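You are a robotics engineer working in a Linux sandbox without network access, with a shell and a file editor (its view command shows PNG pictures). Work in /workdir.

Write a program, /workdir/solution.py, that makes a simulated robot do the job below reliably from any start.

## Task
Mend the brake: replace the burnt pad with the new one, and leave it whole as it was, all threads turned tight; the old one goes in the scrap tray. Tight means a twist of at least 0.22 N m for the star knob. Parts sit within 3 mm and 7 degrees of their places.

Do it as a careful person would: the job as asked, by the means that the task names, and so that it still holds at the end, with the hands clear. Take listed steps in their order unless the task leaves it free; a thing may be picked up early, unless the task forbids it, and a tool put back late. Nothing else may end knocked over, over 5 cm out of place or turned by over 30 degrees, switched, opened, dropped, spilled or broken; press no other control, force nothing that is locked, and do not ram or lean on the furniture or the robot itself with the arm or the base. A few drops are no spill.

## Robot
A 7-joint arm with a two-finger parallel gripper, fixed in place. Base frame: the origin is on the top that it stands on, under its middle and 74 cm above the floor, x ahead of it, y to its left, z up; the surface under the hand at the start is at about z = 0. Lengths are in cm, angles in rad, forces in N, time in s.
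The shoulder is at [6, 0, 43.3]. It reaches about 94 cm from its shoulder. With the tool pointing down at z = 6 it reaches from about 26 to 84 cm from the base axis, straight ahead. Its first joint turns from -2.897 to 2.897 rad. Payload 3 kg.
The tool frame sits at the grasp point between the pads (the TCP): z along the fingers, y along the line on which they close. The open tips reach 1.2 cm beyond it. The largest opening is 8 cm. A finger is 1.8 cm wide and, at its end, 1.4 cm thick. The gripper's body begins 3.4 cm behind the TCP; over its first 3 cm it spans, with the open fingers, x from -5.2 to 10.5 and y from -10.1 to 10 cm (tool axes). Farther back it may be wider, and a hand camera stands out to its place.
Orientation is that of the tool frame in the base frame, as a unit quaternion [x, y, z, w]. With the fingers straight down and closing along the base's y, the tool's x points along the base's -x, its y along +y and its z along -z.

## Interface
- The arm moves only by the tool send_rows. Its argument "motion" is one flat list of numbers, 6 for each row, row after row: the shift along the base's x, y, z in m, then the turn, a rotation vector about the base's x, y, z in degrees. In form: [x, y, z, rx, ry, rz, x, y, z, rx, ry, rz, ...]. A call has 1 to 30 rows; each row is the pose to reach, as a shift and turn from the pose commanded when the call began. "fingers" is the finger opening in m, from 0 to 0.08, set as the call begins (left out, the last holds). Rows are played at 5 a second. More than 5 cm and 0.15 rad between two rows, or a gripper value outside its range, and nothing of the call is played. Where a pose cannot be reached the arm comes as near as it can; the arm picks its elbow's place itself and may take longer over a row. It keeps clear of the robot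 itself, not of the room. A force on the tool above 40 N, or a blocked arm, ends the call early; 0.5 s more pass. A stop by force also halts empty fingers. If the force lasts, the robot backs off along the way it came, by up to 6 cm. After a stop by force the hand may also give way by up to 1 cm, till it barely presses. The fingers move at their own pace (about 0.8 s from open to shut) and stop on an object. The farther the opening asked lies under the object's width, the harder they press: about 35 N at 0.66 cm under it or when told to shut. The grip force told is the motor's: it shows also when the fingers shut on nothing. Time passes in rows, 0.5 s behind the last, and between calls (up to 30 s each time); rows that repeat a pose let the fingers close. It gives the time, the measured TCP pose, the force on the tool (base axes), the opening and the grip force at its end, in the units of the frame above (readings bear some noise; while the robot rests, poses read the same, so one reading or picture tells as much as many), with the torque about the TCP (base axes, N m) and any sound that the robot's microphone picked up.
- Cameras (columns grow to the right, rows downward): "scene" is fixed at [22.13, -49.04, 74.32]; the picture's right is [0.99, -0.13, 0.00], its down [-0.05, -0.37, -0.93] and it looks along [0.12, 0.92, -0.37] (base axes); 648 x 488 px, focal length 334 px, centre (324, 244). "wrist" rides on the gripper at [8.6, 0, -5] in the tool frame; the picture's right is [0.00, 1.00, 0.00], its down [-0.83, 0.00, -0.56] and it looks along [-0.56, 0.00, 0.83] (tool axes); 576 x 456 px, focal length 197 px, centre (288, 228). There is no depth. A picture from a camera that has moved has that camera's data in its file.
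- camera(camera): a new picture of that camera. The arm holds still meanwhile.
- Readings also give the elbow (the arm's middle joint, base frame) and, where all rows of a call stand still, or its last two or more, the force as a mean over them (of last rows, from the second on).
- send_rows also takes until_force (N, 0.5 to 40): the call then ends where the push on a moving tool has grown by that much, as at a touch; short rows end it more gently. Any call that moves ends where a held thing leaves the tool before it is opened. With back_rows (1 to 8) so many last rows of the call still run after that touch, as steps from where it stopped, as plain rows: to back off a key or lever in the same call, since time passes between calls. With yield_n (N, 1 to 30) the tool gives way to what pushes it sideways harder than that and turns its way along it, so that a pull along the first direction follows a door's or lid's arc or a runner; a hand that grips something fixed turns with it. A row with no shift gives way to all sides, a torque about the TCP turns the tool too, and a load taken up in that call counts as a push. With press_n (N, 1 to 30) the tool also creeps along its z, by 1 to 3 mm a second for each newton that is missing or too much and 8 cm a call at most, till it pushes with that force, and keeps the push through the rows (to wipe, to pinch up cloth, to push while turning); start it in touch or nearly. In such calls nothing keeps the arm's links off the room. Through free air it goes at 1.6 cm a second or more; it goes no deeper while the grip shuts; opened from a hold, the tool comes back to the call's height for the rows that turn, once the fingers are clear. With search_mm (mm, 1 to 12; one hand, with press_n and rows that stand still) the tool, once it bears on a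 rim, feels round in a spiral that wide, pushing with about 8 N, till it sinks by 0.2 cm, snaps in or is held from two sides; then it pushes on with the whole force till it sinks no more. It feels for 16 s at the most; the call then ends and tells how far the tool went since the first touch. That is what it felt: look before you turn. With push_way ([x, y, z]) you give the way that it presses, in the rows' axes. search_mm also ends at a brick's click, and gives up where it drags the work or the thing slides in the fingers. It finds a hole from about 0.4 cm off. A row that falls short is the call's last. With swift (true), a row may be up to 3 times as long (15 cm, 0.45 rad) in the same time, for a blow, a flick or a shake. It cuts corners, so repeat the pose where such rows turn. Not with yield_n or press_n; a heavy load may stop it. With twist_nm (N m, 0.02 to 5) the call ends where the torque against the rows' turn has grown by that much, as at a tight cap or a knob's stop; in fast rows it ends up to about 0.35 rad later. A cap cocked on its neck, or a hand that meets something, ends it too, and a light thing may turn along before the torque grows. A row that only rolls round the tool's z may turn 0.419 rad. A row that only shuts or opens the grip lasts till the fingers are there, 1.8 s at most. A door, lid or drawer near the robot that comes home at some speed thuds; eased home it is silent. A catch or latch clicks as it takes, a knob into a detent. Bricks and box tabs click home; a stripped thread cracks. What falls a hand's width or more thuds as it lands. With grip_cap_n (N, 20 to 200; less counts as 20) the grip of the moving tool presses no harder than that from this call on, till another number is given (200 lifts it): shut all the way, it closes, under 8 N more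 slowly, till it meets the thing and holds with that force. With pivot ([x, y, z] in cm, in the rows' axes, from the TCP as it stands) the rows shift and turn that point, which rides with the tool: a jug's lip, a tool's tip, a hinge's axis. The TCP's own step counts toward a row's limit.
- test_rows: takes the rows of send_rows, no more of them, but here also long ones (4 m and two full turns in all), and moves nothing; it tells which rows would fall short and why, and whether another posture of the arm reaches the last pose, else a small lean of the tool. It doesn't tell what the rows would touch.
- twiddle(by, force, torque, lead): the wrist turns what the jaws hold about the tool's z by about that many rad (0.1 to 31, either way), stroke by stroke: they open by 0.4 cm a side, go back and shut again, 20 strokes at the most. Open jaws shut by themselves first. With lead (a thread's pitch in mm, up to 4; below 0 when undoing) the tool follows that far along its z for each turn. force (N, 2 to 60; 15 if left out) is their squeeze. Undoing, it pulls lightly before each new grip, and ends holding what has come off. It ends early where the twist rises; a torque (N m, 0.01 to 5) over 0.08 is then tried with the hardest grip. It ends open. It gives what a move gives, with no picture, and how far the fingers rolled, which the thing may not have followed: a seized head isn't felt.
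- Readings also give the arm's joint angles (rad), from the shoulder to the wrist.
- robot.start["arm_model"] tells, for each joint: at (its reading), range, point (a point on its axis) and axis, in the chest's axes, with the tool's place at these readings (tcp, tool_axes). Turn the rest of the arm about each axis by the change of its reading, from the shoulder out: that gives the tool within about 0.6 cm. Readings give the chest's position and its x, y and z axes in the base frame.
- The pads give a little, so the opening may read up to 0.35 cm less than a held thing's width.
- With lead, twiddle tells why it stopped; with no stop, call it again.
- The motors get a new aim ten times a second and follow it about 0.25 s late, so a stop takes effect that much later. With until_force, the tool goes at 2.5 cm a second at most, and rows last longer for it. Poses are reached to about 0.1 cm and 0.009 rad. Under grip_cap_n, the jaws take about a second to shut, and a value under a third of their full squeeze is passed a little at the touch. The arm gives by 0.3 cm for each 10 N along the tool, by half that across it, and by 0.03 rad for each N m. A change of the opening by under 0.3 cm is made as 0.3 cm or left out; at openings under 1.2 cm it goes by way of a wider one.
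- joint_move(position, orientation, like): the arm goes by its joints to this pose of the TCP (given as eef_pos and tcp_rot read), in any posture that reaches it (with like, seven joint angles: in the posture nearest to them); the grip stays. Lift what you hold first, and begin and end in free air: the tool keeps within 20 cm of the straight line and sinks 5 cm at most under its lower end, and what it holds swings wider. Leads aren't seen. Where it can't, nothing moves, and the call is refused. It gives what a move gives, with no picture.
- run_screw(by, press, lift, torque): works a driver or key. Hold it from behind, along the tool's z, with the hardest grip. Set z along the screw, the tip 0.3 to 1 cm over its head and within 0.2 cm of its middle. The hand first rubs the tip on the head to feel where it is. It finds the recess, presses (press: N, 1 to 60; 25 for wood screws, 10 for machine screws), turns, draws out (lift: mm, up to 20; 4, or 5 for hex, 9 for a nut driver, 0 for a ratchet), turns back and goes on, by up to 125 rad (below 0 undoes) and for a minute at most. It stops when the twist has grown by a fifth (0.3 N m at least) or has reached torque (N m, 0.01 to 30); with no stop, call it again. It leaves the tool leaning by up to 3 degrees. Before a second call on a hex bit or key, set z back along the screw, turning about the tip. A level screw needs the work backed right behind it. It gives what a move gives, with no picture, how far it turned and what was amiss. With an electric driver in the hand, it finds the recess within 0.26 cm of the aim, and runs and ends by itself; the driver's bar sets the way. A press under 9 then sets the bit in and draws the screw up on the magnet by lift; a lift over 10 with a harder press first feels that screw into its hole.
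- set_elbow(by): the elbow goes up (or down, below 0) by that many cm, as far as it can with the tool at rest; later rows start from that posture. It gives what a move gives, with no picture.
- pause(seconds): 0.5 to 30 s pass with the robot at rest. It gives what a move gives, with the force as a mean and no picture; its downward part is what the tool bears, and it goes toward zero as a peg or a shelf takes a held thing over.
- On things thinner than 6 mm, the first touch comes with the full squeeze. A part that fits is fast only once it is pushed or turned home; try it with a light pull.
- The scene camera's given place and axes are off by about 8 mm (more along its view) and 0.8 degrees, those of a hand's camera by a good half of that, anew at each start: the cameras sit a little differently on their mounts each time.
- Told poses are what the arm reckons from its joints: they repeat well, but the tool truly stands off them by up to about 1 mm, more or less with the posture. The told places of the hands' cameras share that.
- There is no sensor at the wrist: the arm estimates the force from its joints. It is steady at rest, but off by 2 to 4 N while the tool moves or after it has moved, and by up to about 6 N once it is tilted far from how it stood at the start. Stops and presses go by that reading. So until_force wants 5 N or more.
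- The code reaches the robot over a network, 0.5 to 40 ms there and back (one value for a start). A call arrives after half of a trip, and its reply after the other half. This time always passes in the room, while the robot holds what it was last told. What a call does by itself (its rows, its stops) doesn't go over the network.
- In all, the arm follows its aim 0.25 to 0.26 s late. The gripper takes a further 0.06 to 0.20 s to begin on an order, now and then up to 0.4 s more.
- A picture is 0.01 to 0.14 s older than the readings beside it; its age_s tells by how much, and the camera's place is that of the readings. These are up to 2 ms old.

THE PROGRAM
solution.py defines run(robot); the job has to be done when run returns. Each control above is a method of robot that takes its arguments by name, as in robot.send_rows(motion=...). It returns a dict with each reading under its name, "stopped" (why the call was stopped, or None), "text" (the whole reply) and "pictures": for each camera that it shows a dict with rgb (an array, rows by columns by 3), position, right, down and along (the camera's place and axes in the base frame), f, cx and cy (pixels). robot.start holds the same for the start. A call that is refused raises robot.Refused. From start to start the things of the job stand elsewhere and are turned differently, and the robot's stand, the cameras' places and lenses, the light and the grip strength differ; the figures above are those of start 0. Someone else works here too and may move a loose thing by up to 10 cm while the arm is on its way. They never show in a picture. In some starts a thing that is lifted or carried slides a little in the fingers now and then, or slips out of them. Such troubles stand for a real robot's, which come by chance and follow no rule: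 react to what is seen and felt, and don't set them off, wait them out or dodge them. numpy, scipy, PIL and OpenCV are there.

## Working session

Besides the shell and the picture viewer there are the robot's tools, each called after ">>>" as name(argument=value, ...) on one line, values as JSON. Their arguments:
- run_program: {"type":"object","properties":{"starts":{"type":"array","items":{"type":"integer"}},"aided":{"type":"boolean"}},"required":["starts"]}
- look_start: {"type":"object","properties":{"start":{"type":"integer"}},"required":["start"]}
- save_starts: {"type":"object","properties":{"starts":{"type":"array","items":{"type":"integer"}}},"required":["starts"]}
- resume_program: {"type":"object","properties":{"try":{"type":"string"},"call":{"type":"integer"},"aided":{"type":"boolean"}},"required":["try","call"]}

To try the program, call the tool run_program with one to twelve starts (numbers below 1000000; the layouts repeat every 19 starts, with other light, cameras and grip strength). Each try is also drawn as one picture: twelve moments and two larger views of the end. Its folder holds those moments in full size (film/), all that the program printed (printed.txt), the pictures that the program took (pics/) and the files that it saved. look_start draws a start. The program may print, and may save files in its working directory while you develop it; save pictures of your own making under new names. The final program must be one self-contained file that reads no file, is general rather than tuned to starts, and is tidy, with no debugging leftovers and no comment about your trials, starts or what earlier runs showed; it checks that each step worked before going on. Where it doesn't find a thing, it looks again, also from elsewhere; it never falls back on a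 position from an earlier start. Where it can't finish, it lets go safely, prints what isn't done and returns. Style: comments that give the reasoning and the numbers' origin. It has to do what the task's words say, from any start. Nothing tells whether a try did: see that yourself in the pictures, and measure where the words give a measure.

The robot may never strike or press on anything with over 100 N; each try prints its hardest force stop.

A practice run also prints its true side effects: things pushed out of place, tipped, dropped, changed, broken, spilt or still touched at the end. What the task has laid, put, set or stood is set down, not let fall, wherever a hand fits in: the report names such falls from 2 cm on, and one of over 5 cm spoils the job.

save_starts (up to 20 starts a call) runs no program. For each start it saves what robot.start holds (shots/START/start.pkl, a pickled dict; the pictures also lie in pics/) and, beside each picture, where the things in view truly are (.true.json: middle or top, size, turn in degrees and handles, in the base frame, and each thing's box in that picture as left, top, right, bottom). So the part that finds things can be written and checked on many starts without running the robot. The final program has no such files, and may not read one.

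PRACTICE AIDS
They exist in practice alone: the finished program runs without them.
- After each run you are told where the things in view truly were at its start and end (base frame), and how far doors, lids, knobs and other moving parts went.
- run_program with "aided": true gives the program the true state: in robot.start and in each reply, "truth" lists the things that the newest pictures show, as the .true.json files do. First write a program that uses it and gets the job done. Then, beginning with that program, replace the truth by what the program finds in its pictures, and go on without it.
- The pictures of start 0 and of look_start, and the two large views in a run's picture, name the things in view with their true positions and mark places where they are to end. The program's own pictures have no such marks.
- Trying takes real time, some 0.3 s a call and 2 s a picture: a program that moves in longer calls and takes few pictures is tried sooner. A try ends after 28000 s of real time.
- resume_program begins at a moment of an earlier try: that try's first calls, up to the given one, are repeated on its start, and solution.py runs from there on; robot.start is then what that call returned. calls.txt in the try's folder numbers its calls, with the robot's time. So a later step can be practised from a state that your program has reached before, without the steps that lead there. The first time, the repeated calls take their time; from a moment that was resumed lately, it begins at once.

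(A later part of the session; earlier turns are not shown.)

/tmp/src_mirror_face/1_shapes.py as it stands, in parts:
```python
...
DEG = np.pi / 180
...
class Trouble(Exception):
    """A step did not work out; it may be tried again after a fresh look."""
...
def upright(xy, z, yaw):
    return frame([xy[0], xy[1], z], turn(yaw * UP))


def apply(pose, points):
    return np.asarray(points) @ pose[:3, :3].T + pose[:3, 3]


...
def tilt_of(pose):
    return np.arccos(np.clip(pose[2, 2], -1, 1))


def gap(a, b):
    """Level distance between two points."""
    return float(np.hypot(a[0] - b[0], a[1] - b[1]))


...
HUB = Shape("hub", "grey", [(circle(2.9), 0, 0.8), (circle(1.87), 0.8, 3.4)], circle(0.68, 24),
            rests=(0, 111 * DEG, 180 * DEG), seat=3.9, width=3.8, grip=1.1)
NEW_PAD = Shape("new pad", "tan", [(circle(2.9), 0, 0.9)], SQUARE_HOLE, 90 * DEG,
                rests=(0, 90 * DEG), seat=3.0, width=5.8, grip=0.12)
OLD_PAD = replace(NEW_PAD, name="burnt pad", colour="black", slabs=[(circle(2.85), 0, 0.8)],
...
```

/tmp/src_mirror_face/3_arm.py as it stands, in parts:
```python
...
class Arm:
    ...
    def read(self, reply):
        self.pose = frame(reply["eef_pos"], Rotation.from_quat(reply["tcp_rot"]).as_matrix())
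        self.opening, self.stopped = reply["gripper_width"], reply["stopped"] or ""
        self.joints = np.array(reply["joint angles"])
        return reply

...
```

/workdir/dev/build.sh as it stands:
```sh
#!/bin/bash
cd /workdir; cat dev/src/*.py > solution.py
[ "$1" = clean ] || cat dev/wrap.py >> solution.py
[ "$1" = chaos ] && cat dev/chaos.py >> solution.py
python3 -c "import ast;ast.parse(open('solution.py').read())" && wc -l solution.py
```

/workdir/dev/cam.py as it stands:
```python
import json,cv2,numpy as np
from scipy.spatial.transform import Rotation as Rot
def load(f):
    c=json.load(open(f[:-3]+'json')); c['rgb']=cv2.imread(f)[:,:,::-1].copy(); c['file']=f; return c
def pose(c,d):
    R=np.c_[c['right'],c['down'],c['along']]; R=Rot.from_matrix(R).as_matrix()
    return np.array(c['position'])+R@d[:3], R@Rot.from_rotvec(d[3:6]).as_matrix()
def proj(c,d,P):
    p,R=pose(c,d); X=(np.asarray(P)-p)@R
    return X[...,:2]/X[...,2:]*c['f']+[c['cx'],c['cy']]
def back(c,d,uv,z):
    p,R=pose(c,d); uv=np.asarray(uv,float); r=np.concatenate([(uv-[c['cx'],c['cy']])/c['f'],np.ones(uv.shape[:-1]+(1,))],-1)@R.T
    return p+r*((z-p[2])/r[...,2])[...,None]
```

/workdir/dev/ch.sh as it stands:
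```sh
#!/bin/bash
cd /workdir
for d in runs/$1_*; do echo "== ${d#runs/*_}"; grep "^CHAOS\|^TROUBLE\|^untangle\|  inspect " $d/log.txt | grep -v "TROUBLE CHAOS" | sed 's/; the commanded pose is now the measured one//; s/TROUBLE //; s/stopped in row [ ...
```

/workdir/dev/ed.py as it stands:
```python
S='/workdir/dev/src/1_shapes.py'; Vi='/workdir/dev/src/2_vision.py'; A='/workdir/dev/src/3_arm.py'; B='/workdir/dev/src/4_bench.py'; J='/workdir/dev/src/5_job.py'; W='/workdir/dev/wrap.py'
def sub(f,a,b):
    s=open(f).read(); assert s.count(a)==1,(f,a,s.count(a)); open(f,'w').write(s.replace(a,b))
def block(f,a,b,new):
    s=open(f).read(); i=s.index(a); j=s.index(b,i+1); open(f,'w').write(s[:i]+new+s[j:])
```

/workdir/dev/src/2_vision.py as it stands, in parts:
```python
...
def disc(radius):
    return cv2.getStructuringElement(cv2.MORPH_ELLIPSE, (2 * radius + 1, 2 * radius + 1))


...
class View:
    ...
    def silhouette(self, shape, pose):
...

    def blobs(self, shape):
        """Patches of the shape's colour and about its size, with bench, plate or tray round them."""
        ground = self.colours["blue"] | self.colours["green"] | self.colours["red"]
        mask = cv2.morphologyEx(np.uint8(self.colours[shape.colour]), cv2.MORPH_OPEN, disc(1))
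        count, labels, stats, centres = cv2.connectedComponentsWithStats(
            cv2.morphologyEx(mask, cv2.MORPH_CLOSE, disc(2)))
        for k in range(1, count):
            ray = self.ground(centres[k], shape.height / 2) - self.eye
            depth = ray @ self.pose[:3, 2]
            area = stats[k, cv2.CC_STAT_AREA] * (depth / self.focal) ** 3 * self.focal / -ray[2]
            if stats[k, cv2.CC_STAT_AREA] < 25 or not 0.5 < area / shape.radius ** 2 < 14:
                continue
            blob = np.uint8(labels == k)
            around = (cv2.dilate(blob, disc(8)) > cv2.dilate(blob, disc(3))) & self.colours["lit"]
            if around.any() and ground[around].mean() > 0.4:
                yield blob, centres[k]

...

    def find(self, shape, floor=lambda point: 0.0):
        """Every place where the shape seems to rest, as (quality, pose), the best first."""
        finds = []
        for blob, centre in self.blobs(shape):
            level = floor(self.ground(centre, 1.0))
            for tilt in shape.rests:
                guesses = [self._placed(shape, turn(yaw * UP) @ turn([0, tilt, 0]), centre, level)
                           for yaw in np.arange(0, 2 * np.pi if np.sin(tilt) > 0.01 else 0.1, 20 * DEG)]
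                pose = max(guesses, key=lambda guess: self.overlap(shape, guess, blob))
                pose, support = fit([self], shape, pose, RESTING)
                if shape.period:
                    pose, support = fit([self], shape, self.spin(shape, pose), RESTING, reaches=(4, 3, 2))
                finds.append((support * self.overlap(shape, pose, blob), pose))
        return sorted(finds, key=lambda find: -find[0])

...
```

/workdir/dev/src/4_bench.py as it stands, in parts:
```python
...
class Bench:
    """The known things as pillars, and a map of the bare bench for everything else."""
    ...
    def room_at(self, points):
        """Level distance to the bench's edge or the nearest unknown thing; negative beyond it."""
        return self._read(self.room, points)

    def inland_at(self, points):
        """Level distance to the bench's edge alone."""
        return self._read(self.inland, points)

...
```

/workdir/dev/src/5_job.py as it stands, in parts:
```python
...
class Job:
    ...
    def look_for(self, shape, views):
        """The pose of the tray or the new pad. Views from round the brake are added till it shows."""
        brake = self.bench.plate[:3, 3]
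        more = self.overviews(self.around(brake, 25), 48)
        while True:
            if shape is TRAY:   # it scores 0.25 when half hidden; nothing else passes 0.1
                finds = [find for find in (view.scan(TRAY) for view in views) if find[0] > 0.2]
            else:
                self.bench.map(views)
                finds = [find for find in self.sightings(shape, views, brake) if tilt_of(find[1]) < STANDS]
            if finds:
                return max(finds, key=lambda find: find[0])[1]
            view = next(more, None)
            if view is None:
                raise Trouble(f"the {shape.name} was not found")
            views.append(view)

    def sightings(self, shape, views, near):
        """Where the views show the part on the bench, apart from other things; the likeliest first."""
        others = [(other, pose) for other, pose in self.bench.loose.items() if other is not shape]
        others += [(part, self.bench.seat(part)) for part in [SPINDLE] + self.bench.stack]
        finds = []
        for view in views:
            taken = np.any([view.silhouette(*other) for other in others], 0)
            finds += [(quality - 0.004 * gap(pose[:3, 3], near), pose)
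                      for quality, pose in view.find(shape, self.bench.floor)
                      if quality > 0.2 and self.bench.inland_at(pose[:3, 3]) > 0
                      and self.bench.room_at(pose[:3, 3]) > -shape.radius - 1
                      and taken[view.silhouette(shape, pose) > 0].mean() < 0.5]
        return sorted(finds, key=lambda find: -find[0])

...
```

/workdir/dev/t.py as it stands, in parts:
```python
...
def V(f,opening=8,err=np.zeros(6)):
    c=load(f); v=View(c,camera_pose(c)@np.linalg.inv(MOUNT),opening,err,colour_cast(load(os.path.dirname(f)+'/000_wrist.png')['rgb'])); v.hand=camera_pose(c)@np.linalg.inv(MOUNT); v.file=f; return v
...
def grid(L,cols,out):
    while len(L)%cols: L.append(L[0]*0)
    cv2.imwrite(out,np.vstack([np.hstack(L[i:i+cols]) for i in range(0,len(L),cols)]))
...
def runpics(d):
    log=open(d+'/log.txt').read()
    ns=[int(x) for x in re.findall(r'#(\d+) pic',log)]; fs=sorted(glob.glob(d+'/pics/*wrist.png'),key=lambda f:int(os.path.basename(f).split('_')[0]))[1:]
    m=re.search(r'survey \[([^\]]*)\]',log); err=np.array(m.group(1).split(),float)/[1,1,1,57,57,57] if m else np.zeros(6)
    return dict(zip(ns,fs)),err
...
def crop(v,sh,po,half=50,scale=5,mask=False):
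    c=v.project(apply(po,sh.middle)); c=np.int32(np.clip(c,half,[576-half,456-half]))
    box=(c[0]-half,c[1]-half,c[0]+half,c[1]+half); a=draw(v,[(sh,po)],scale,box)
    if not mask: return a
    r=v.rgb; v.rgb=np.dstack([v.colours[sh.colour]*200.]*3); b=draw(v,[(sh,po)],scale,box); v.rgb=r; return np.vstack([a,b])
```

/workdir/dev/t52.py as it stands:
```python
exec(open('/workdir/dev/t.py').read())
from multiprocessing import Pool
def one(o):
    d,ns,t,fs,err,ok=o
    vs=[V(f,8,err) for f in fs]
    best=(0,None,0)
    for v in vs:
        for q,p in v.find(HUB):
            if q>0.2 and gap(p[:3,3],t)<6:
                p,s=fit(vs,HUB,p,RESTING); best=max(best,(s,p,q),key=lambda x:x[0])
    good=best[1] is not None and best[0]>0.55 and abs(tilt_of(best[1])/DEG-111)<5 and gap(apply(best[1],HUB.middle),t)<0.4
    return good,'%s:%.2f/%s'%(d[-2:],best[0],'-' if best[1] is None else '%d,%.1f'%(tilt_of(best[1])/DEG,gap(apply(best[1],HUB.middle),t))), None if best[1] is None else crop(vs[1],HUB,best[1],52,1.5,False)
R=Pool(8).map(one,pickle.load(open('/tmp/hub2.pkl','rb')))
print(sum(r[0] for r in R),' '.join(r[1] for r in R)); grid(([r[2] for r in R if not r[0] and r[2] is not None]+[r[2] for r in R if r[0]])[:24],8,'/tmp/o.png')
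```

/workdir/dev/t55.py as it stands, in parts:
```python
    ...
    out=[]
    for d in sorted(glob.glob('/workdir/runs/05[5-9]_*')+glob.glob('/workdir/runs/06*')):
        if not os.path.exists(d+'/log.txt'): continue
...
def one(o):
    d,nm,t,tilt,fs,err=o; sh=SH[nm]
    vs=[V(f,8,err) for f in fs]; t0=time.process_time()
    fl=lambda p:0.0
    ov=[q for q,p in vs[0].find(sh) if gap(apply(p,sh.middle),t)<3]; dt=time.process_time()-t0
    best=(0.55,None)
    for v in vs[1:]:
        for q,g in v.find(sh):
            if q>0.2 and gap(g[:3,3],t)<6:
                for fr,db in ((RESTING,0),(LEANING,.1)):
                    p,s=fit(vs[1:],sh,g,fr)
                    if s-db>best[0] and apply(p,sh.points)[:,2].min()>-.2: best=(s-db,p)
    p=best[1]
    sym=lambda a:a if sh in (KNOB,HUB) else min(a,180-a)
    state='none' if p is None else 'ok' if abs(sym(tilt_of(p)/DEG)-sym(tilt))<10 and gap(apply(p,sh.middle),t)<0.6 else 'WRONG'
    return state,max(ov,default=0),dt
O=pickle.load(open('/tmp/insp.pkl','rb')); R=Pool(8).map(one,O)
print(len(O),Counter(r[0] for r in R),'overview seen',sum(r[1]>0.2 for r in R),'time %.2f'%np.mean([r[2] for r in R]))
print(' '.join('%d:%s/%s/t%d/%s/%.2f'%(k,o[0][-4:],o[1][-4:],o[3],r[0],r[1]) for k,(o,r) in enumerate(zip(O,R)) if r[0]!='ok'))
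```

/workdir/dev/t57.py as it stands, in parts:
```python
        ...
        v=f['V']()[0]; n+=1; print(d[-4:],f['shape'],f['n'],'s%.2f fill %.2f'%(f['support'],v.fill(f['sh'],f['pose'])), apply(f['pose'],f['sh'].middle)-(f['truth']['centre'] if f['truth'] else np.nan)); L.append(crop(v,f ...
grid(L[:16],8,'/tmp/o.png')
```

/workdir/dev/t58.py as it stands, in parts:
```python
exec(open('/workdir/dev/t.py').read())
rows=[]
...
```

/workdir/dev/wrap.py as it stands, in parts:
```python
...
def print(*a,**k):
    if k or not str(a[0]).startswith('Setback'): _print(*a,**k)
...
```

>>> run_program(starts=[2132,2133,2134,2135,2136,2137,2138,2139,2140,2141,2143,2145], aided=true)

```text
start 2132: the program ran to its end; ended at 1168 s after 512 calls; force stops 0; side effects: none; picture: runs/070_start2132/film.png
truly, at the start (base frame, cm): new pad middle [24.0, 73.7, 0.5], turned -172.0 degrees; brake hub middle [20.5, 55.0, 5.6], turned -90.0 degrees; brass thrust ring middle [20.5, 55.0, 7.7], turned -90.0 degrees; yellow spring middle [20.5, 55.0, 9.8], turned -90.0 degrees; star knob middle [20.5, 55.0, 12.6], turned -90.0 degrees; burnt pad middle [20.5, 55.0, 3.4], turned -90.0 degrees; scrap tray top [25.0, 28.0, 0.3], turned 90.0 degrees; scrap tray middle [25.0, 28.0, 1.5], turned -90.0 degrees
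truly, at the end (base frame, cm): brake hub middle [20.5, 55.0, 5.6], turned -89.0 degrees; star knob middle [20.5, 55.0, 12.6], turned 146.0 degrees; burnt pad middle [24.9, 28.1, 0.9], turned 154.0 degrees; scrap tray top [25.0, 28.0, 0.3], turned 90.0 degrees; scrap tray middle [25.0, 28.0, 1.5], turned -90.0 degrees; leaflet middle [50.5, 83.8, 13.3], turned -79.0 degrees
The brake is mended.

start 2133: the program ran to its end; ended at 1064 s after 439 calls; force stops 0; side effects: none; picture: runs/070_start2133/film.png
truly, at the start (base frame, cm): new pad middle [22.9, 65.1, 0.5], turned 147.0 degrees; brake hub middle [20.5, 50.0, 5.6], turned -90.0 degrees; brass thrust ring middle [20.5, 50.0, 7.7], turned -90.0 degrees; star knob middle [20.5, 50.0, 12.6], turned -90.0 degrees; burnt pad middle [20.5, 50.0, 3.4], turned -90.0 degrees; scrap tray top [25.0, 23.0, 0.3], turned 90.0 degrees; scrap tray middle [25.0, 23.0, 1.5], turned -90.0 degrees
truly, at the end (base frame, cm): star knob middle [20.5, 50.0, 12.6], turned -90.0 degrees; burnt pad middle [24.9, 23.1, 0.9], turned 131.0 degrees; scrap tray top [25.0, 23.0, 0.3], turned 90.0 degrees; leaflet middle [54.1, 68.6, 13.3], turned -75.0 degrees; scrap tray middle [25.0, 23.0, 1.5], turned -90.0 degrees
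The brake is mended.

start 2134: the program ran to its end; ended at 999 s after 614 calls; force stops 0; side effects: none; picture: runs/070_start2134/film.png
truly, at the start (base frame, cm): new pad middle [27.1, -46.0, 0.5], turned -83.0 degrees; brake hub middle [31.5, -39.2, 5.6], turned 135.0 degrees; brass thrust ring middle [31.5, -39.2, 7.7], turned 135.0 degrees; yellow spring middle [31.5, -39.2, 9.8], turned 135.0 degrees; star knob middle [31.5, -39.2, 12.6], turned 135.0 degrees; burnt pad middle [31.5, -39.2, 3.4], turned 135.0 degrees; scrap tray top [9.2, -23.3, 0.3], turned -45.0 degrees
truly, at the end (base frame, cm): new pad middle [27.1, -46.0, 0.5], turned -83.0 degrees; brake hub middle [31.5, -39.2, 5.6], turned 135.0 degrees; brass thrust ring middle [31.5, -39.3, 7.8], turned 132.0 degrees; yellow spring middle [14.5, -39.7, 1.6], turned 105.0 degrees; star knob middle [43.3, -51.5, 1.3], turned 108.0 degrees; scrap tray top [9.2, -23.3, 0.3], turned -45.0 degrees
Not done: the burnt pad is still on the brake

start 2135: the program ran to its end; ended at 1351 s after 852 calls; force stops 0; side effects: none; picture: runs/070_start2135/film.png
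truly, at the start (base frame, cm): new pad middle [49.6, 45.4, 0.5], turned 165.0 degrees; brake hub middle [46.3, 24.4, 5.6], turned -135.0 degrees; brass thrust ring middle [46.3, 24.4, 7.7], turned -135.0 degrees; yellow spring middle [46.3, 24.4, 9.8], turned -135.0 degrees; star knob middle [46.3, 24.4, 12.6], turned -135.0 degrees; burnt pad middle [46.3, 24.4, 3.4], turned -135.0 degrees; scrap tray top [30.4, 2.1, 0.3], turned 45.0 degrees; scrap tray middle [30.4, 2.1, 1.5], turned -135.0 degrees
truly, at the end (base frame, cm): new pad middle [49.6, 45.4, 0.5], turned 165.0 degrees; brake hub middle [43.1, 31.6, 2.3], turned 147.0 degrees; brass thrust ring middle [34.9, 22.9, 0.5], turned -116.0 degrees; yellow spring middle [43.3, -10.6, 1.6], turned -135.0 degrees; star knob middle [48.9, 1.6, 1.3], turned -163.0 degrees; burnt pad middle [46.3, 24.4, 3.5], turned -135.0 degrees; scrap tray top [30.4, 2.1, 0.3], turned 45.0 degrees
Not done: the burnt pad is still on the brake

start 2136: the program ran to its end; ended at 1116 s after 469 calls; force stops 0; side effects: none; picture: runs/070_start2136/film.png
truly, at the start (base frame, cm): new pad middle [15.6, 68.4, 0.5], turned -23.0 degrees; brake hub middle [20.5, 55.0, 5.6], turned -90.0 degrees; brass thrust ring middle [20.5, 55.0, 7.7], turned -90.0 degrees; yellow spring middle [20.5, 55.0, 9.8], turned -90.0 degrees; star knob middle [20.5, 55.0, 12.6], turned -90.0 degrees; burnt pad middle [20.5, 55.0, 3.4], turned -90.0 degrees; scrap tray top [25.0, 28.0, 0.3], turned 90.0 degrees; scrap tray middle [25.0, 28.0, 1.5], turned -90.0 degrees
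truly, at the end (base frame, cm): new pad middle [20.5, 55.1, 3.4], turned -90.0 degrees; brake hub middle [20.5, 55.0, 5.6], turned -90.0 degrees; yellow spring middle [20.5, 54.9, 9.8], turned 126.0 degrees; star knob middle [20.5, 55.0, 12.6], turned -146.0 degrees; burnt pad middle [24.9, 28.0, 0.9], turned 32.0 degrees; scrap tray top [25.0, 28.0, 0.3], turned 90.0 degrees; leaflet middle [44.6, 78.2, 13.3], turned -91.0 degrees; scrap tray middle [25.0, 28.0, 1.5], turned -90.0 degrees
The brake is mended.

start 2137: the program ran to its end; ended at 1034 s after 450 calls; force stops 0; side effects: none; picture: runs/070_start2137/film.png
truly, at the start (base frame, cm): new pad middle [4.0, 70.1, 0.5], turned -57.0 degrees; brake hub middle [20.5, 55.0, 5.6], turned -90.0 degrees; yellow spring middle [20.5, 55.0, 9.8], turned -90.0 degrees; star knob middle [20.5, 55.0, 12.6], turned -90.0 degrees; burnt pad middle [20.5, 55.0, 3.4], turned -90.0 degrees; scrap tray top [25.0, 28.0, 0.3], turned 90.0 degrees; scrap tray middle [25.0, 28.0, 1.5], turned -90.0 degrees
truly, at the end (base frame, cm): brake hub middle [20.5, 55.0, 5.6], turned -91.0 degrees; yellow spring middle [20.4, 55.0, 9.8], turned 142.0 degrees; star knob middle [20.5, 55.0, 12.6], turned -146.0 degrees; burnt pad middle [24.9, 28.1, 0.9], turned 171.0 degrees; scrap tray top [25.0, 28.0, 0.3], turned 90.0 degrees; leaflet middle [54.8, 69.7, 13.3], turned -88.0 degrees; scrap tray middle [25.0, 28.0, 1.5], turned -90.0 degrees
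The brake is mended.

start 2138: the program ran to its end; ended at 1161 s after 542 calls; force stops 0; side effects: brk hub was dropped, not set down; brk knob was dropped, not set down; brk thrust was dropped, not set down; picture: runs/070_start2138/film.png
truly, at the start (base frame, cm): new pad middle [18.5, 71.7, 0.5], turned 33.0 degrees; brake hub middle [20.5, 50.0, 5.6], turned -90.0 degrees; brass thrust ring middle [20.5, 50.0, 7.7], turned -90.0 degrees; yellow spring middle [20.5, 50.0, 9.8], turned -90.0 degrees; star knob middle [20.5, 50.0, 12.6], turned -90.0 degrees; burnt pad middle [20.5, 50.0, 3.4], turned -90.0 degrees; scrap tray top [25.0, 23.0, 0.3], turned 90.0 degrees
truly, at the end (base frame, cm): brake hub middle [20.5, 50.0, 5.6], turned -91.0 degrees; brass thrust ring middle [20.5, 50.0, 7.7], turned -101.0 degrees; star knob middle [20.5, 50.0, 12.6], turned 148.0 degrees; burnt pad middle [25.5, 23.3, 0.9], turned 140.0 degrees; scrap tray top [25.0, 23.0, 0.3], turned 90.0 degrees; leaflet middle [51.4, 65.9, 13.3], turned -81.0 degrees; scrap tray middle [25.0, 23.0, 1.5], turned -90.0 degrees
The brake is mended.

start 2139: the program ran to its end; ended at 1307 s after 616 calls; force stops 0; side effects: none; picture: runs/070_start2139/film.png
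truly, at the start (base frame, cm): new pad middle [66.9, -4.5, 0.5], turned -175.0 degrees; brake hub middle [45.0, -10.5, 5.6], turned -180.0 degrees; brass thrust ring middle [45.0, -10.5, 7.7], turned -180.0 degrees; yellow spring middle [45.0, -10.5, 9.8], turned -180.0 degrees; star knob middle [45.0, -10.5, 12.6], turned -180.0 degrees; burnt pad middle [45.0, -10.5, 3.4], turned -180.0 degrees; scrap tray top [18.0, -15.0, 0.3], turned 0.0 degrees; leaflet middle [63.2, -33.8, 13.3], turned 168.0 degrees
truly, at the end (base frame, cm): new pad middle [45.0, -10.5, 3.4], turned 180.0 degrees; brake hub middle [45.0, -10.5, 5.6], turned -150.0 degrees; brass thrust ring middle [45.0, -10.5, 7.7], turned -180.0 degrees; yellow spring middle [45.0, -10.6, 9.8], turned 174.0 degrees; star knob middle [45.0, -10.5, 12.6], turned 153.0 degrees; burnt pad middle [18.7, -16.5, 0.9], turned 54.0 degrees; scrap tray top [18.0, -15.0, 0.3], turned 0.0 degrees; leaflet middle [63.2, -33.8, 13.3], turned 168.0 degrees; scrap tray middle [18.0, -15.0, 1.5], turned 180.0 degrees
The brake is mended.

start 2140: the program ran to its end; ended at 1106 s after 503 calls; force stops 0; side effects: none; picture: runs/070_start2140/film.png
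truly, at the start (base frame, cm): new pad middle [29.9, 48.6, 0.5], turned 122.0 degrees; brake hub middle [10.5, 50.0, 5.6], turned -90.0 degrees; brass thrust ring middle [10.5, 50.0, 7.7], turned -90.0 degrees; yellow spring middle [10.5, 50.0, 9.8], turned -90.0 degrees; star knob middle [10.5, 50.0, 12.6], turned -90.0 degrees; burnt pad middle [10.5, 50.0, 3.4], turned -90.0 degrees; scrap tray top [15.0, 23.0, 0.3], turned 90.0 degrees; scrap tray middle [15.0, 23.0, 1.5], turned -90.0 degrees
truly, at the end (base frame, cm): new pad middle [10.5, 50.0, 3.4], turned 90.0 degrees; brake hub middle [10.5, 50.0, 5.6], turned -135.0 degrees; brass thrust ring middle [10.5, 50.0, 7.7], turned 0.0 degrees; yellow spring middle [10.5, 50.1, 9.8], turned -30.0 degrees; star knob middle [10.5, 50.0, 12.6], turned -158.0 degrees; burnt pad middle [15.0, 26.1, 0.9], turned -121.0 degrees; scrap tray top [15.0, 23.0, 0.3], turned 90.0 degrees; scrap tray middle [15.0, 23.0, 1.5], turned -90.0 degrees
The brake is mended.

start 2141: the program ran to its end; ended at 1325 s after 878 calls; force stops 0; side effects: none; picture: runs/070_start2141/film.png
truly, at the start (base frame, cm): new pad middle [54.1, -9.8, 0.5], turned -31.0 degrees; brake hub middle [55.0, -20.5, 5.6], turned -180.0 degrees; brass thrust ring middle [55.0, -20.5, 7.7], turned -180.0 degrees; yellow spring middle [55.0, -20.5, 9.8], turned -180.0 degrees; star knob middle [55.0, -20.5, 12.6], turned -180.0 degrees; burnt pad middle [55.0, -20.5, 3.4], turned -180.0 degrees; scrap tray top [28.0, -25.0, 0.3], turned 0.0 degrees
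truly, at the end (base frame, cm): new pad middle [39.5, -11.8, 2.6], turned -129.0 degrees; brake hub middle [37.2, -47.2, 1.7], turned -180.0 degrees; brass thrust ring middle [39.3, -10.5, 1.6], turned 127.0 degrees; yellow spring middle [32.6, -38.8, 1.6], turned -179.0 degrees; star knob middle [44.8, -34.0, 1.3], turned -158.0 degrees; burnt pad middle [28.0, -24.8, 0.9], turned 9.0 degrees; scrap tray top [28.0, -25.0, 0.3], turned 0.0 degrees
Not done: the new pad is not fitted; the hub is not fitted; the thrust ring is not fitted; the spring is not fitted; the star knob is not fitted

start 2143: the program ran to its end; ended at 979 s after 377 calls; force stops 0; side effects: none; picture: runs/070_start2143/film.png
truly, at the start (base frame, cm): new pad middle [23.5, 52.3, 0.5], turned -3.0 degrees; brake hub middle [10.5, 55.0, 5.6], turned -90.0 degrees; star knob middle [10.5, 55.0, 12.6], turned -90.0 degrees; scrap tray top [15.0, 28.0, 0.3], turned 90.0 degrees; scrap tray middle [15.0, 28.0, 1.5], turned -90.0 degrees
truly, at the end (base frame, cm): brake hub middle [10.5, 55.0, 5.6], turned -89.0 degrees; star knob middle [10.5, 55.0, 12.6], turned -140.0 degrees; burnt pad middle [15.4, 28.7, 0.9], turned 154.0 degrees; scrap tray top [15.0, 28.0, 0.3], turned 90.0 degrees; scrap tray middle [15.0, 28.0, 1.5], turned -90.0 degrees; leaflet middle [40.1, 83.3, 13.3], turned -79.0 degrees
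The brake is mended.

start 2145: the program ran to its end; ended at 1136 s after 544 calls; force stops 0; side effects: none; picture: runs/070_start2145/film.png
truly, at the start (base frame, cm): new pad middle [68.9, 33.1, 0.5], turned -164.0 degrees; brake hub middle [39.2, 24.4, 5.6], turned -135.0 degrees; brass thrust ring middle [39.2, 24.4, 7.7], turned -135.0 degrees; yellow spring middle [39.2, 24.4, 9.8], turned -135.0 degrees; star knob middle [39.2, 24.4, 12.6], turned -135.0 degrees; burnt pad middle [39.2, 24.4, 3.4], turned -135.0 degrees; scrap tray top [23.3, 2.1, 0.3], turned 45.0 degrees; scrap tray middle [23.3, 2.1, 1.5], turned -135.0 degrees; leaflet middle [83.1, 14.7, 13.3], turned -126.0 degrees
truly, at the end (base frame, cm): new pad middle [39.3, 24.4, 3.4], turned 136.0 degrees; brake hub middle [39.2, 24.3, 5.6], turned -88.0 degrees; brass thrust ring middle [39.3, 24.4, 7.7], turned -152.0 degrees; yellow spring middle [39.3, 24.4, 9.8], turned -151.0 degrees; star knob middle [39.2, 24.4, 12.6], turned -129.0 degrees; burnt pad middle [23.8, 1.8, 0.9], turned 13.0 degrees; scrap tray top [23.3, 2.1, 0.3], turned 45.0 degrees; scrap tray middle [23.3, 2.1, 1.5], turned -135.0 degrees
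The brake is mended.
```

```bash
cd /workdir; dev/ch.sh 070; grep -c GUARDED runs/070_*/log.txt | cut -d: -f2 | tr '\n' ' '
```

```text
start2132: drop knob z19; t180/180; topple ring; t0/180; t180/180; t90/90; drop knob z7; t41/40;
start2133: drop spring z17; t0/0; the jaws missed the ring 0.73; t0/0; drop hub z18; t0/0; drop hub z16; t0/0;
start2134: drop ring z17; the ring was not found 0.64; the ring was not found 0.57; the ring was not found 0.61; untangle; the ring was not found 0.82; the ring was not found 0.50; nostance;    inspect none; the ring was not found 0.66; untangle; the ring was not found 0.59; the ring was not found 0.66; nostance; NONE [31.5, -39.3, 7.8] y132.0 t0; the ring was not found 0.77; untangle; the ring was not found 0.73; the ring was not found 0.77; nostance;    inspect none; the ring was not found 0.79; untangle;
start2135: drop ring z17; t0/157; drop hub z18; nostance; NONE [43.1, 31.6, 2.3] y147.0 t13; nostance; NONE [43.1, 31.6, 2.3] y147.0 t13; nostance; NONE [43.1, 31.6, 2.3] y147.0 t13; nostance; NONE [43.1, 31.6, 2.3] y147.0 t13; the hub was not found 0.41; nostance; NONE [43.1, 31.6, 2.3] y147.0 t13; the hub was not found 0.27; the hub was not found 0.30; untangle; nostance; NONE [43.1, 31.6, 2.3] y147.0 t13; the hub was not found 0.43; nostance; NONE [43.1, 31.6, 2.3] y147.0 t13; nostance; NONE [43.1, 31.6, 2.3] y147.0 t13; nostance; NONE [43.1, 31.6, 2.3] y147.0 t13; the hub was not found 0.19; nostance; NONE [43.1, 31.6, 2.3] y147.0 t13; the hub was not found 0.73; untangle; nostance; NONE [43.1, 31.6, 2.3] y147.0 t13; the hub was not found 0.12; nostance; NONE [43.1, 31.6, 2.3] y147.0 t13; nostance; NONE [43.1, 31.6, 2.3] y147.0 t13; nostance; NONE [43.1, 31.6, 2.3] y147.0 t13; the hub was not found 0.31; nostance; NONE [43.1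, 31.6, 2.3] y147.0 t13; nostance; NONE [43.1, 31.6, 2.3] y147.0 t13; nostance; NONE [43.1, 31.6, 2.3] y147.0 t13; the hub was not found 0.22; untangle; nostance; NONE [43.1, 31.6, 2.3] y147.0 t13; nostance; NONE [43.1, 31.6, 2.3] y147.0 t13; the hub was not found 0.03; nostance; NONE [43.1, 31.6, 2.3] y147.0 t13; nostance; NONE [43.1, 31.6, 2.3] y147.0 t13; the hub was not found 0.28; nostance; NONE [43.1, 31.6, 2.3] y147.0 t13; the hub was not found 0.29; untangle;
start2136: nostance; SLIP; t0/0; drop ring z23; t0/0;
start2137: drop spring z12; t0/0; drop spring z20; t90/90;
start2138: drop knob z19; t180/180; drop ring z17; t0/0; SLIP; t0/0; drop hub z19; t0/0; SLIP; t0/0;
start2139: the hub is not where it was 0.27; t0/0; drop ring z12; t0/0; drop knob z10; t180/180; drop knob z8; t180/180; t90/90; the knob is not where it was 0.21; untangle; t180/180; t40/40;
start2140: nostance; drop new pad z15; t0/0; drop new pad z15; t0/0; drop new pad z19; untangle; t0/0;
start2141: nostance; topple ring; t90/90; drop burnt pad z14; NONE [60.3, -7.0, 0.5] y87.0 t0; t0/0; drop burnt pad z14; t0/0; drop new pad z15; NONE [39.5, -11.8, 2.6] y-129.0 t52; nostance; NONE [39.5, -11.8, 2.6] y-129.0 t52; the new pad was not found 0.50; NONE [39.5, -11.8, 2.6] y-129.0 t52; the new pad was not found 0.42; untangle; NONE [39.5, -11.8, 2.6] y-129.0 t52; the new pad was not found 0.30; NONE [39.5, -11.8, 2.6] y-129.0 t52; the new pad was not found 0.08; NONE [39.5, -11.8, 2.6] y-129.0 t52; nostance; NONE [39.5, -11.8, 2.6] y-129.0 t52; the new pad was not found 0.39; untangle; NONE [39.5, -11.8, 2.6] y-129.0 t52; the new pad was not found 0.55; NONE [39.5, -11.8, 2.6] y-129.0 t52; the new pad was not found 0.27; NONE [39.5, -11.8, 2.6] y-129.0 t52; nostance; NONE [39.5, -11.8, 2.6] y-129.0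 t52; the new pad was not found 0.06; untangle; NONE [39.5, -11.8, 2.6] y-129.0 t52; the new pad was not found 0.55; NONE [39.5, -11.8, 2.6] y-129.0 t52; the new pad was not found 0.09; NONE [39.5, -11.8, 2.6] y-129.0 t52; the new pad was not found 0.68; untangle;
start2143: nostance;
start2145: drop knob z19; t180/180; nostance; SLIP; t0/0; drop hub z18; t0/0; drop burnt pad z17; t0/0; SLIP; NONE [32.6, 8.3, 0.5] y77.0 t0; t0/0; t90/90;
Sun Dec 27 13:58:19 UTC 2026
0 2 0 2 0 0 0 2 0 0 0 0 
```

```bash
cd /workdir; grep -v "pic$" runs/070_start2138/log.txt | grep "^[a-zA-Z]\|check_seat\|lower\|inspect" | sed 's/stopped in row [0-9]*: //' | cut -c1-75 | tr '\n' ';' | sed 's/  */ /g' | cut -c1-5000; ls runs/070_start2138; cat runs/070_start2138/printed.txt
```

```text
survey;unscrew;park;CHAOS drop star knob [28.9 36.16 19.18];TROUBLE CHAOS: the held thing left the tool (last support 0.78);recover;retrieve star knob;search star knob;inspect star knob; inspect [26.59 40.79 1.25] y174.6 t180.0 TRUE [26.7, 40.7, 1.3] y-65.0 ;slide_off spring; lower -0.03;park; lower 0.05;slide_off thrust ring; lower -0.01;park;CHAOS drop thrust ring [ 8.93 44.62 17.52];TROUBLE CHAOS: the held thing left the tool (last support 0.94);recover;retrieve thrust ring;search thrust ring;inspect thrust ring; inspect [ 8.09 45.84 0.45] y0.0 t0.0 TRUE [8.2, 45.7, 0.5] y-116.0 t0;slide_off hub; lower -0.10;TROUBLE the held thing left the tool; the commanded pose is now the measure;recover;retrieve hub;slide_off hub; lower 0.03;park; lower -0.19;slide_off burnt pad; lower -0.01;park;TROUBLE the held thing left the tool; the commanded pose is now the measure;recover;retrieve burnt pad;search burnt pad;inspect burnt pad; inspect [10.43 29.37 0.4 ] y0.0 t0.0 TRUE [10.5, 29.3, 0.5] y-95.0 t0;scrap;pick burnt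 pad; lower 0.01;park; lower 0.07;scrap;pick burnt pad; lower 0.05; lower 0.04;pick new pad; lower -0.02;thread; lower 0.50; check_seat new pad s0.70 TRUE [20.5, 50.1, 3.5] y-180.0 t0;pick hub; lower 0.02;thread; lower 0.52;CHAOS drop hub [16.82 60.85 19.21];TROUBLE CHAOS: the held thing left the tool (last support 0.69);recover;retrieve hub;search hub;inspect hub; inspect [16.14 60.59 1.7 ] y0.0 t0.0 TRUE [16.2, 60.5, 1.7] y-76.0 t0;pick hub; lower 0.04;thread; lower -0.25; check_seat hub s0.83 TRUE [20.5, 50.0, 5.6] y-91.0 t0;pick thrust ring; lower 0.03;thread; check_seat thrust ring s0.69 TRUE [20.5, 50.0, 7.8] y-101.0 t0;pick spring; lower 0.03;thread;TROUBLE the held thing left the tool; the commanded pose is now the measure;recover;retrieve spring;search spring;inspect spring; inspect [42. 28.1 1.6] y0.0 t0.0 TRUE [42.1, 28.0, 1.6] y-60.0 t0;pick spring; lower -0.03;thread; lower 2.31; check_seat spring s0.33 TRUE [20.5, 50.1, 9.8] y-74.0 t0;pick star knob; lower 0.00;park; lower 0.05;retrieve star knob;search star knob;inspect star knob; inspect [40.96 24.03 1.25] y-34.1 t0.0 TRUE [41.1, 23.9, 1.3] y-154.0 t;pick star knob; lower 0.04;thread; lower 0.20;start_thread;tighten;withdraw;END cpu 52;
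calls.txt
film
film.png
fits.pkl
log.txt
pics
printed.txt
solution.py
The brake is mended.
```

View /workdir/runs/070_start2138/film.png

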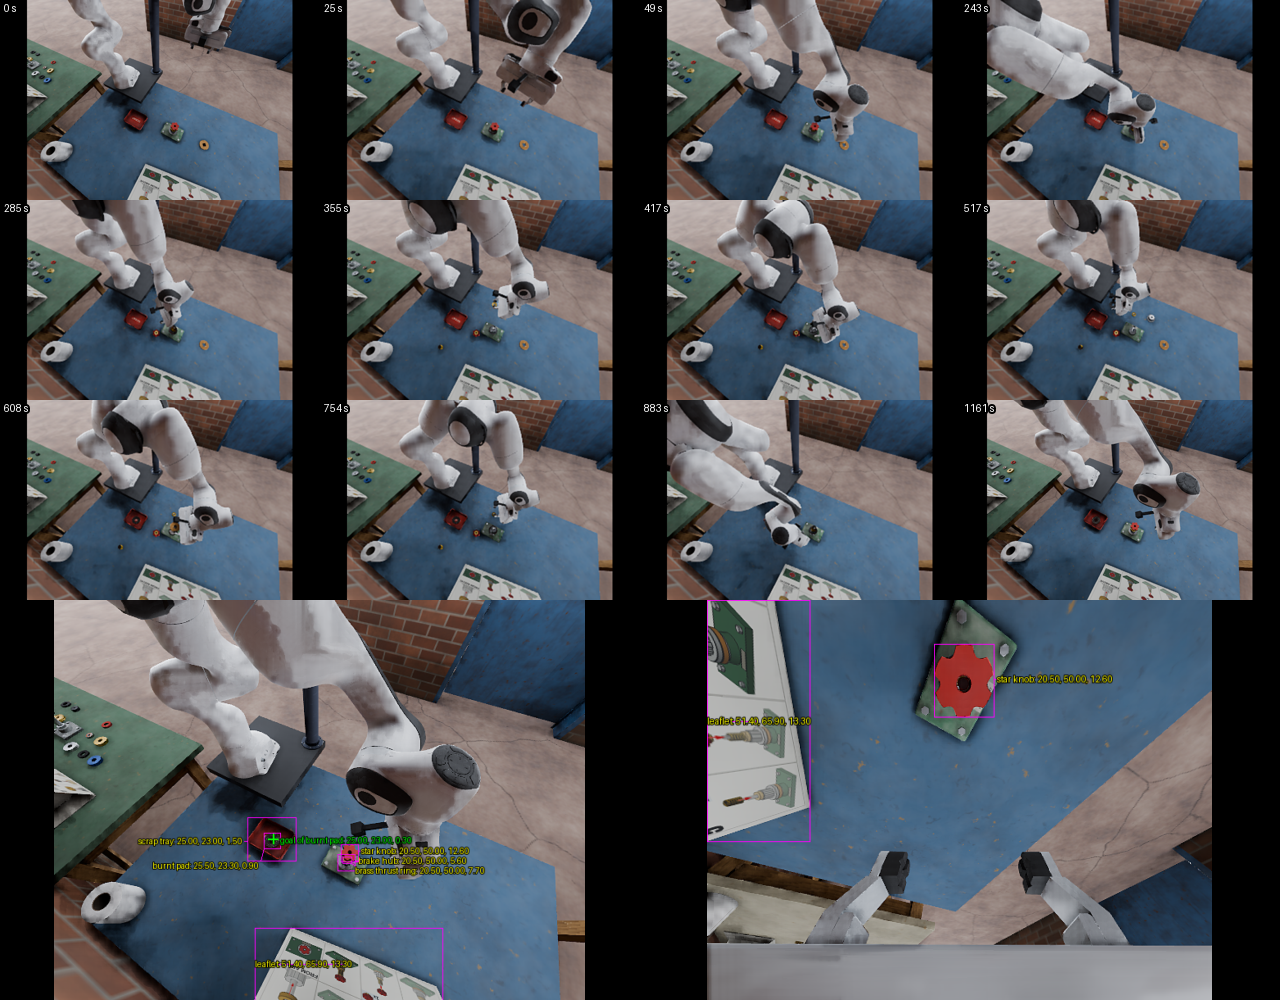

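```bash
cd /workdir; cat > dev/t59.py <<'EOF'
exec(open('/workdir/dev/t.py').read())
d='/workdir/runs/070_start2135'; P,err=runpics(d); log=open(d+'/log.txt').read()
ns=[int(x) for x in re.findall(r'#(\d+) pic',log[log.index('CHAOS drop hub'):])][:16]
t=np.array([43.1,31.6,2.3]); L=[]
b=Bench(); b.plate=upright((46.3,24.4),0,45*DEG)
for n in ns:
    v=V(P[n],8,err); 
    F=[(q,p) for q,p in v.find(HUB,b.floor) if gap(p[:3,3],t)<5]
    print(n,v.eye,[('%.2f'%q,'%d'%(tilt_of(p)/DEG),'%.1f'%gap(apply(p,HUB.middle),t)) for q,p in F])
    L.append(crop(v,HUB,F[0][1] if F else upright(t,0.6,0),64,1.25,True))
grid(L,8,'/tmp/o.png')
EOF
python3 dev/t59.py
```

```text
159 [41.8  33.99 39.97] [('0.08', '180', '4.7'), ('0.07', '0', '4.7')]
164 [49.71 46.85 31.94] [('0.81', '0', '0.6'), ('0.60', '180', '0.5'), ('0.37', '111', '1.4')]
168 [51.66 40.18 31.93] [('0.21', '111', '0.5'), ('0.17', '180', '0.7'), ('0.08', '0', '3.0')]
173 [51.43 23.74 39.96] [('0.06', '0', '3.6'), ('0.05', '180', '3.6')]
177 [31.87 24.23 40.04] [('0.03', '111', '3.2'), ('0.03', '180', '4.8')]
181 [52.14 43.5  39.99] []
187 [ 8.21 15.27 26.99] []
191 [13.27 20.08 26.99] []
195 [21.1  30.13 31.97] [('0.46', '0', '0.6'), ('0.40', '180', '0.7'), ('0.26', '111', '1.3')]
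199 [23.38 23.44 32.01] [('0.41', '0', '0.6'), ('0.39', '180', '0.6'), ('0.23', '111', '1.2')]
204 [60.83 13.8  39.99] []
209 [ 37.59 -43.24  31.96] []
214 [ 36.82 -36.13  31.91] []
220 [30.95 23.39 39.92] [('0.09', '111', '5.1'), ('0.04', '0', '4.2')]
225 [52.67 44.29 39.95] []
234 [41.68 33.93 39.99] [('0.08', '180', '5.0'), ('0.08', '0', '5.0'), ('0.04', '111', '3.4')]
```

View /tmp/o.png

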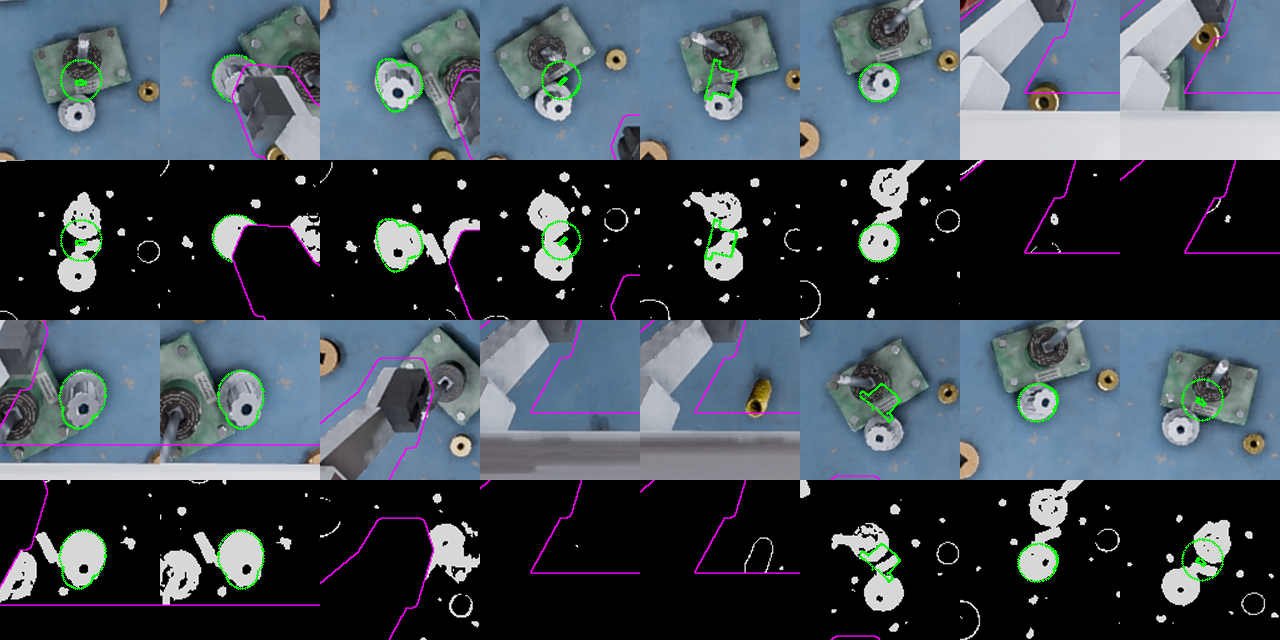

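```bash
cd /workdir; python3 - <<'EOF'
exec(open('dev/ed.py').read())
sub(Vi,'''    def blobs(self, shape):
        """Patches of the shape's colour and about its size, with bench, plate or tray round them."""
        ground = self.colours["blue"] | self.colours["green"] | self.colours["red"]
        mask = cv2.morphologyEx(np.uint8(self.colours[shape.colour]), cv2.MORPH_OPEN, disc(1))
''','''    def blobs(self, shape, known):
        """Patches of the shape's colour and about its size, with bench, plate or tray round them.

        The `known` things, as (shape, pose), are cut out first: they may have the same colour.
        """
        ground = self.colours["blue"] | self.colours["green"] | self.colours["red"]
        mask = np.uint8(self.colours[shape.colour])
        for thing in known:
            mask &= 1 - cv2.dilate(self.silhouette(*thing), disc(1))
        mask = cv2.morphologyEx(mask, cv2.MORPH_OPEN, disc(1))
''')
sub(Vi,'''    def find(self, shape, floor=lambda point: 0.0):''','''    def find(self, shape, floor, known):''')
sub(Vi,'''in self.blobs(shape):''','''in self.blobs(shape, known):''')
block(J,'''        finds = []
        for view in views:
            taken''','''        return sorted(finds''','''        finds = [(quality - 0.004 * gap(pose[:3, 3], near), pose)
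                 for view in views for quality, pose in view.find(shape, self.bench.floor, others)
                 if quality > 0.2 and self.bench.inland_at(pose[:3, 3]) > 0
                 and self.bench.room_at(pose[:3, 3]) > -shape.radius - 1]
''')
sub(J,'''                        return
        raise Trouble(f"the {shape.name} was not found")
''','''                        return
        if gap(last, self.bench.plate[:3, 3]) < 10:     # it may be on the spindle, where it does not show
            self.lost[shape] = self.bench.plate[:3, 3]
        raise Trouble(f"the {shape.name} was not found")
''')
EOF
sed -i 's/\.find(HUB,b.floor)/.find(HUB,b.floor,[(s,b.seat(s)) for s in (SPINDLE,OLD_PAD)])/' dev/t59.py; python3 dev/t59.py
sed -i 's/\.find(sh)/.find(sh,fl,[])/g' dev/t55.py; sed -i 's/\.find(HUB)/.find(HUB,lambda p:0.0,[])/' dev/t52.py
rm /tmp/insp.pkl; sed -i "s#glob.glob('/workdir/runs/06\*')#glob.glob('/workdir/runs/0[67]*')#" dev/t55.py
python3 - <<'EOF'
s=open('/workdir/dev/t55.py').read()
s=s.replace("dt=time.process_time()-t0","dt=time.process_time()-t0; top=[p for q,p in vs[0].find(sh,fl,[]) if gap(apply(p,sh.middle),t)<3][:1]")
s=s.replace("return state,max(ov,default=0),dt","return state,max(ov,default=0),dt,bool(top) and abs(sym(tilt_of(top[0])/DEG)-sym(tilt))>20")
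s=s.replace("'time %.2f'","'top wrong',Counter(o[1] for o,r in zip(O,R) if r[3]),'time %.2f'").replace("Pool(8)","Pool(2)")
open('/workdir/dev/t55.py','w').write(s)
EOF
OMP_NUM_THREADS=1 python3 dev/t55.py /workdir/dev/src
```

```text
159 [41.8  33.99 39.97] [('0.52', '180', '0.2'), ('0.49', '0', '0.1'), ('0.34', '111', '0.4')]
164 [49.71 46.85 31.94] [('0.81', '0', '0.6'), ('0.60', '180', '0.5'), ('0.37', '111', '1.4')]
168 [51.66 40.18 31.93] [('0.57', '0', '0.4'), ('0.41', '111', '0.0'), ('0.36', '180', '0.7')]
173 [51.43 23.74 39.96] [('0.57', '0', '0.3'), ('0.47', '111', '0.2'), ('0.34', '180', '0.6')]
177 [31.87 24.23 40.04] [('0.61', '0', '0.3'), ('0.38', '180', '0.8'), ('0.32', '111', '0.6')]
181 [52.14 43.5  39.99] [('0.64', '0', '0.3'), ('0.55', '111', '0.1'), ('0.47', '180', '0.7')]
187 [ 8.21 15.27 26.99] []
191 [13.27 20.08 26.99] []
195 [21.1  30.13 31.97] [('0.46', '0', '0.6'), ('0.40', '180', '0.7'), ('0.26', '111', '1.3')]
199 [23.38 23.44 32.01] [('0.41', '0', '0.6'), ('0.39', '180', '0.6'), ('0.23', '111', '1.2')]
204 [60.83 13.8  39.99] []
209 [ 37.59 -43.24  31.96] []
214 [ 36.82 -36.13  31.91] []
220 [30.95 23.39 39.92] [('0.66', '0', '0.4'), ('0.48', '180', '0.8'), ('0.36', '111', '0.6')]
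225 [52.67 44.29 39.95] [('0.67', '0', '0.4'), ('0.56', '111', '0.1'), ('0.48', '180', '0.7')]
234 [41.68 33.93 39.99] [('0.54', '180', '0.2'), ('0.38', '0', '0.2'), ('0.33', '111', '0.5')]
270 Counter({'ok': 263, 'none': 5, 'WRONG': 2}) overview seen 263 top wrong Counter({'star knob': 34, 'spring': 4, 'new pad': 3, 'thrust ring': 2, 'hub': 2, 'burnt pad': 1}) time 0.29
84:2073/ pad/t29/none/0.44 103:2078/hub/t111/none/0.64 241:2135/ring/t157/WRONG/0.58 242:2135/hub/t13/none/0.27 256:2139/knob/t90/WRONG/0.54 263:2141/ pad/t52/none/0.38 264:2141/ pad/t52/none/0.38
```

```bash
cd /workdir; rm -rf /tmp/src_lean; cp -r dev/src /tmp/src_lean; sed -i 's/rests=(0, 90 \* DEG), seat=3.0/rests=(0, 38 * DEG, 90 * DEG), seat=3.0/' /tmp/src_lean/1_shapes.py; grep -n "38 \* DEG" /tmp/src_lean/1_shapes.py; OMP_NUM_THREADS=1 python3 dev/t55.py /tmp/src_lean
```

```text
129:                rests=(0, 38 * DEG, 90 * DEG), seat=3.0, width=5.8, grip=0.12)
270 Counter({'ok': 263, 'WRONG': 4, 'none': 3}) overview seen 263 top wrong Counter({'star knob': 34, 'new pad': 13, 'spring': 4, 'burnt pad': 3, 'thrust ring': 2, 'hub': 2}) time 0.36
84:2073/ pad/t29/none/0.44 89:2075/ pad/t180/WRONG/0.31 103:2078/hub/t111/none/0.64 128:2084/ pad/t0/WRONG/0.66 241:2135/ring/t157/WRONG/0.58 242:2135/hub/t13/none/0.27 256:2139/knob/t90/WRONG/0.54
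```

```bash
cd /workdir; sed -i "s/_P_TOPPLE={.*}; _P_DROP=0.16/_P_TOPPLE={}; _P_DROP=0.2/" dev/chaos.py; awk 'length>110{print FILENAME": "FNR": "length}' dev/src/*.py; dev/build.sh chaos
```

```text
1953 solution.py
```

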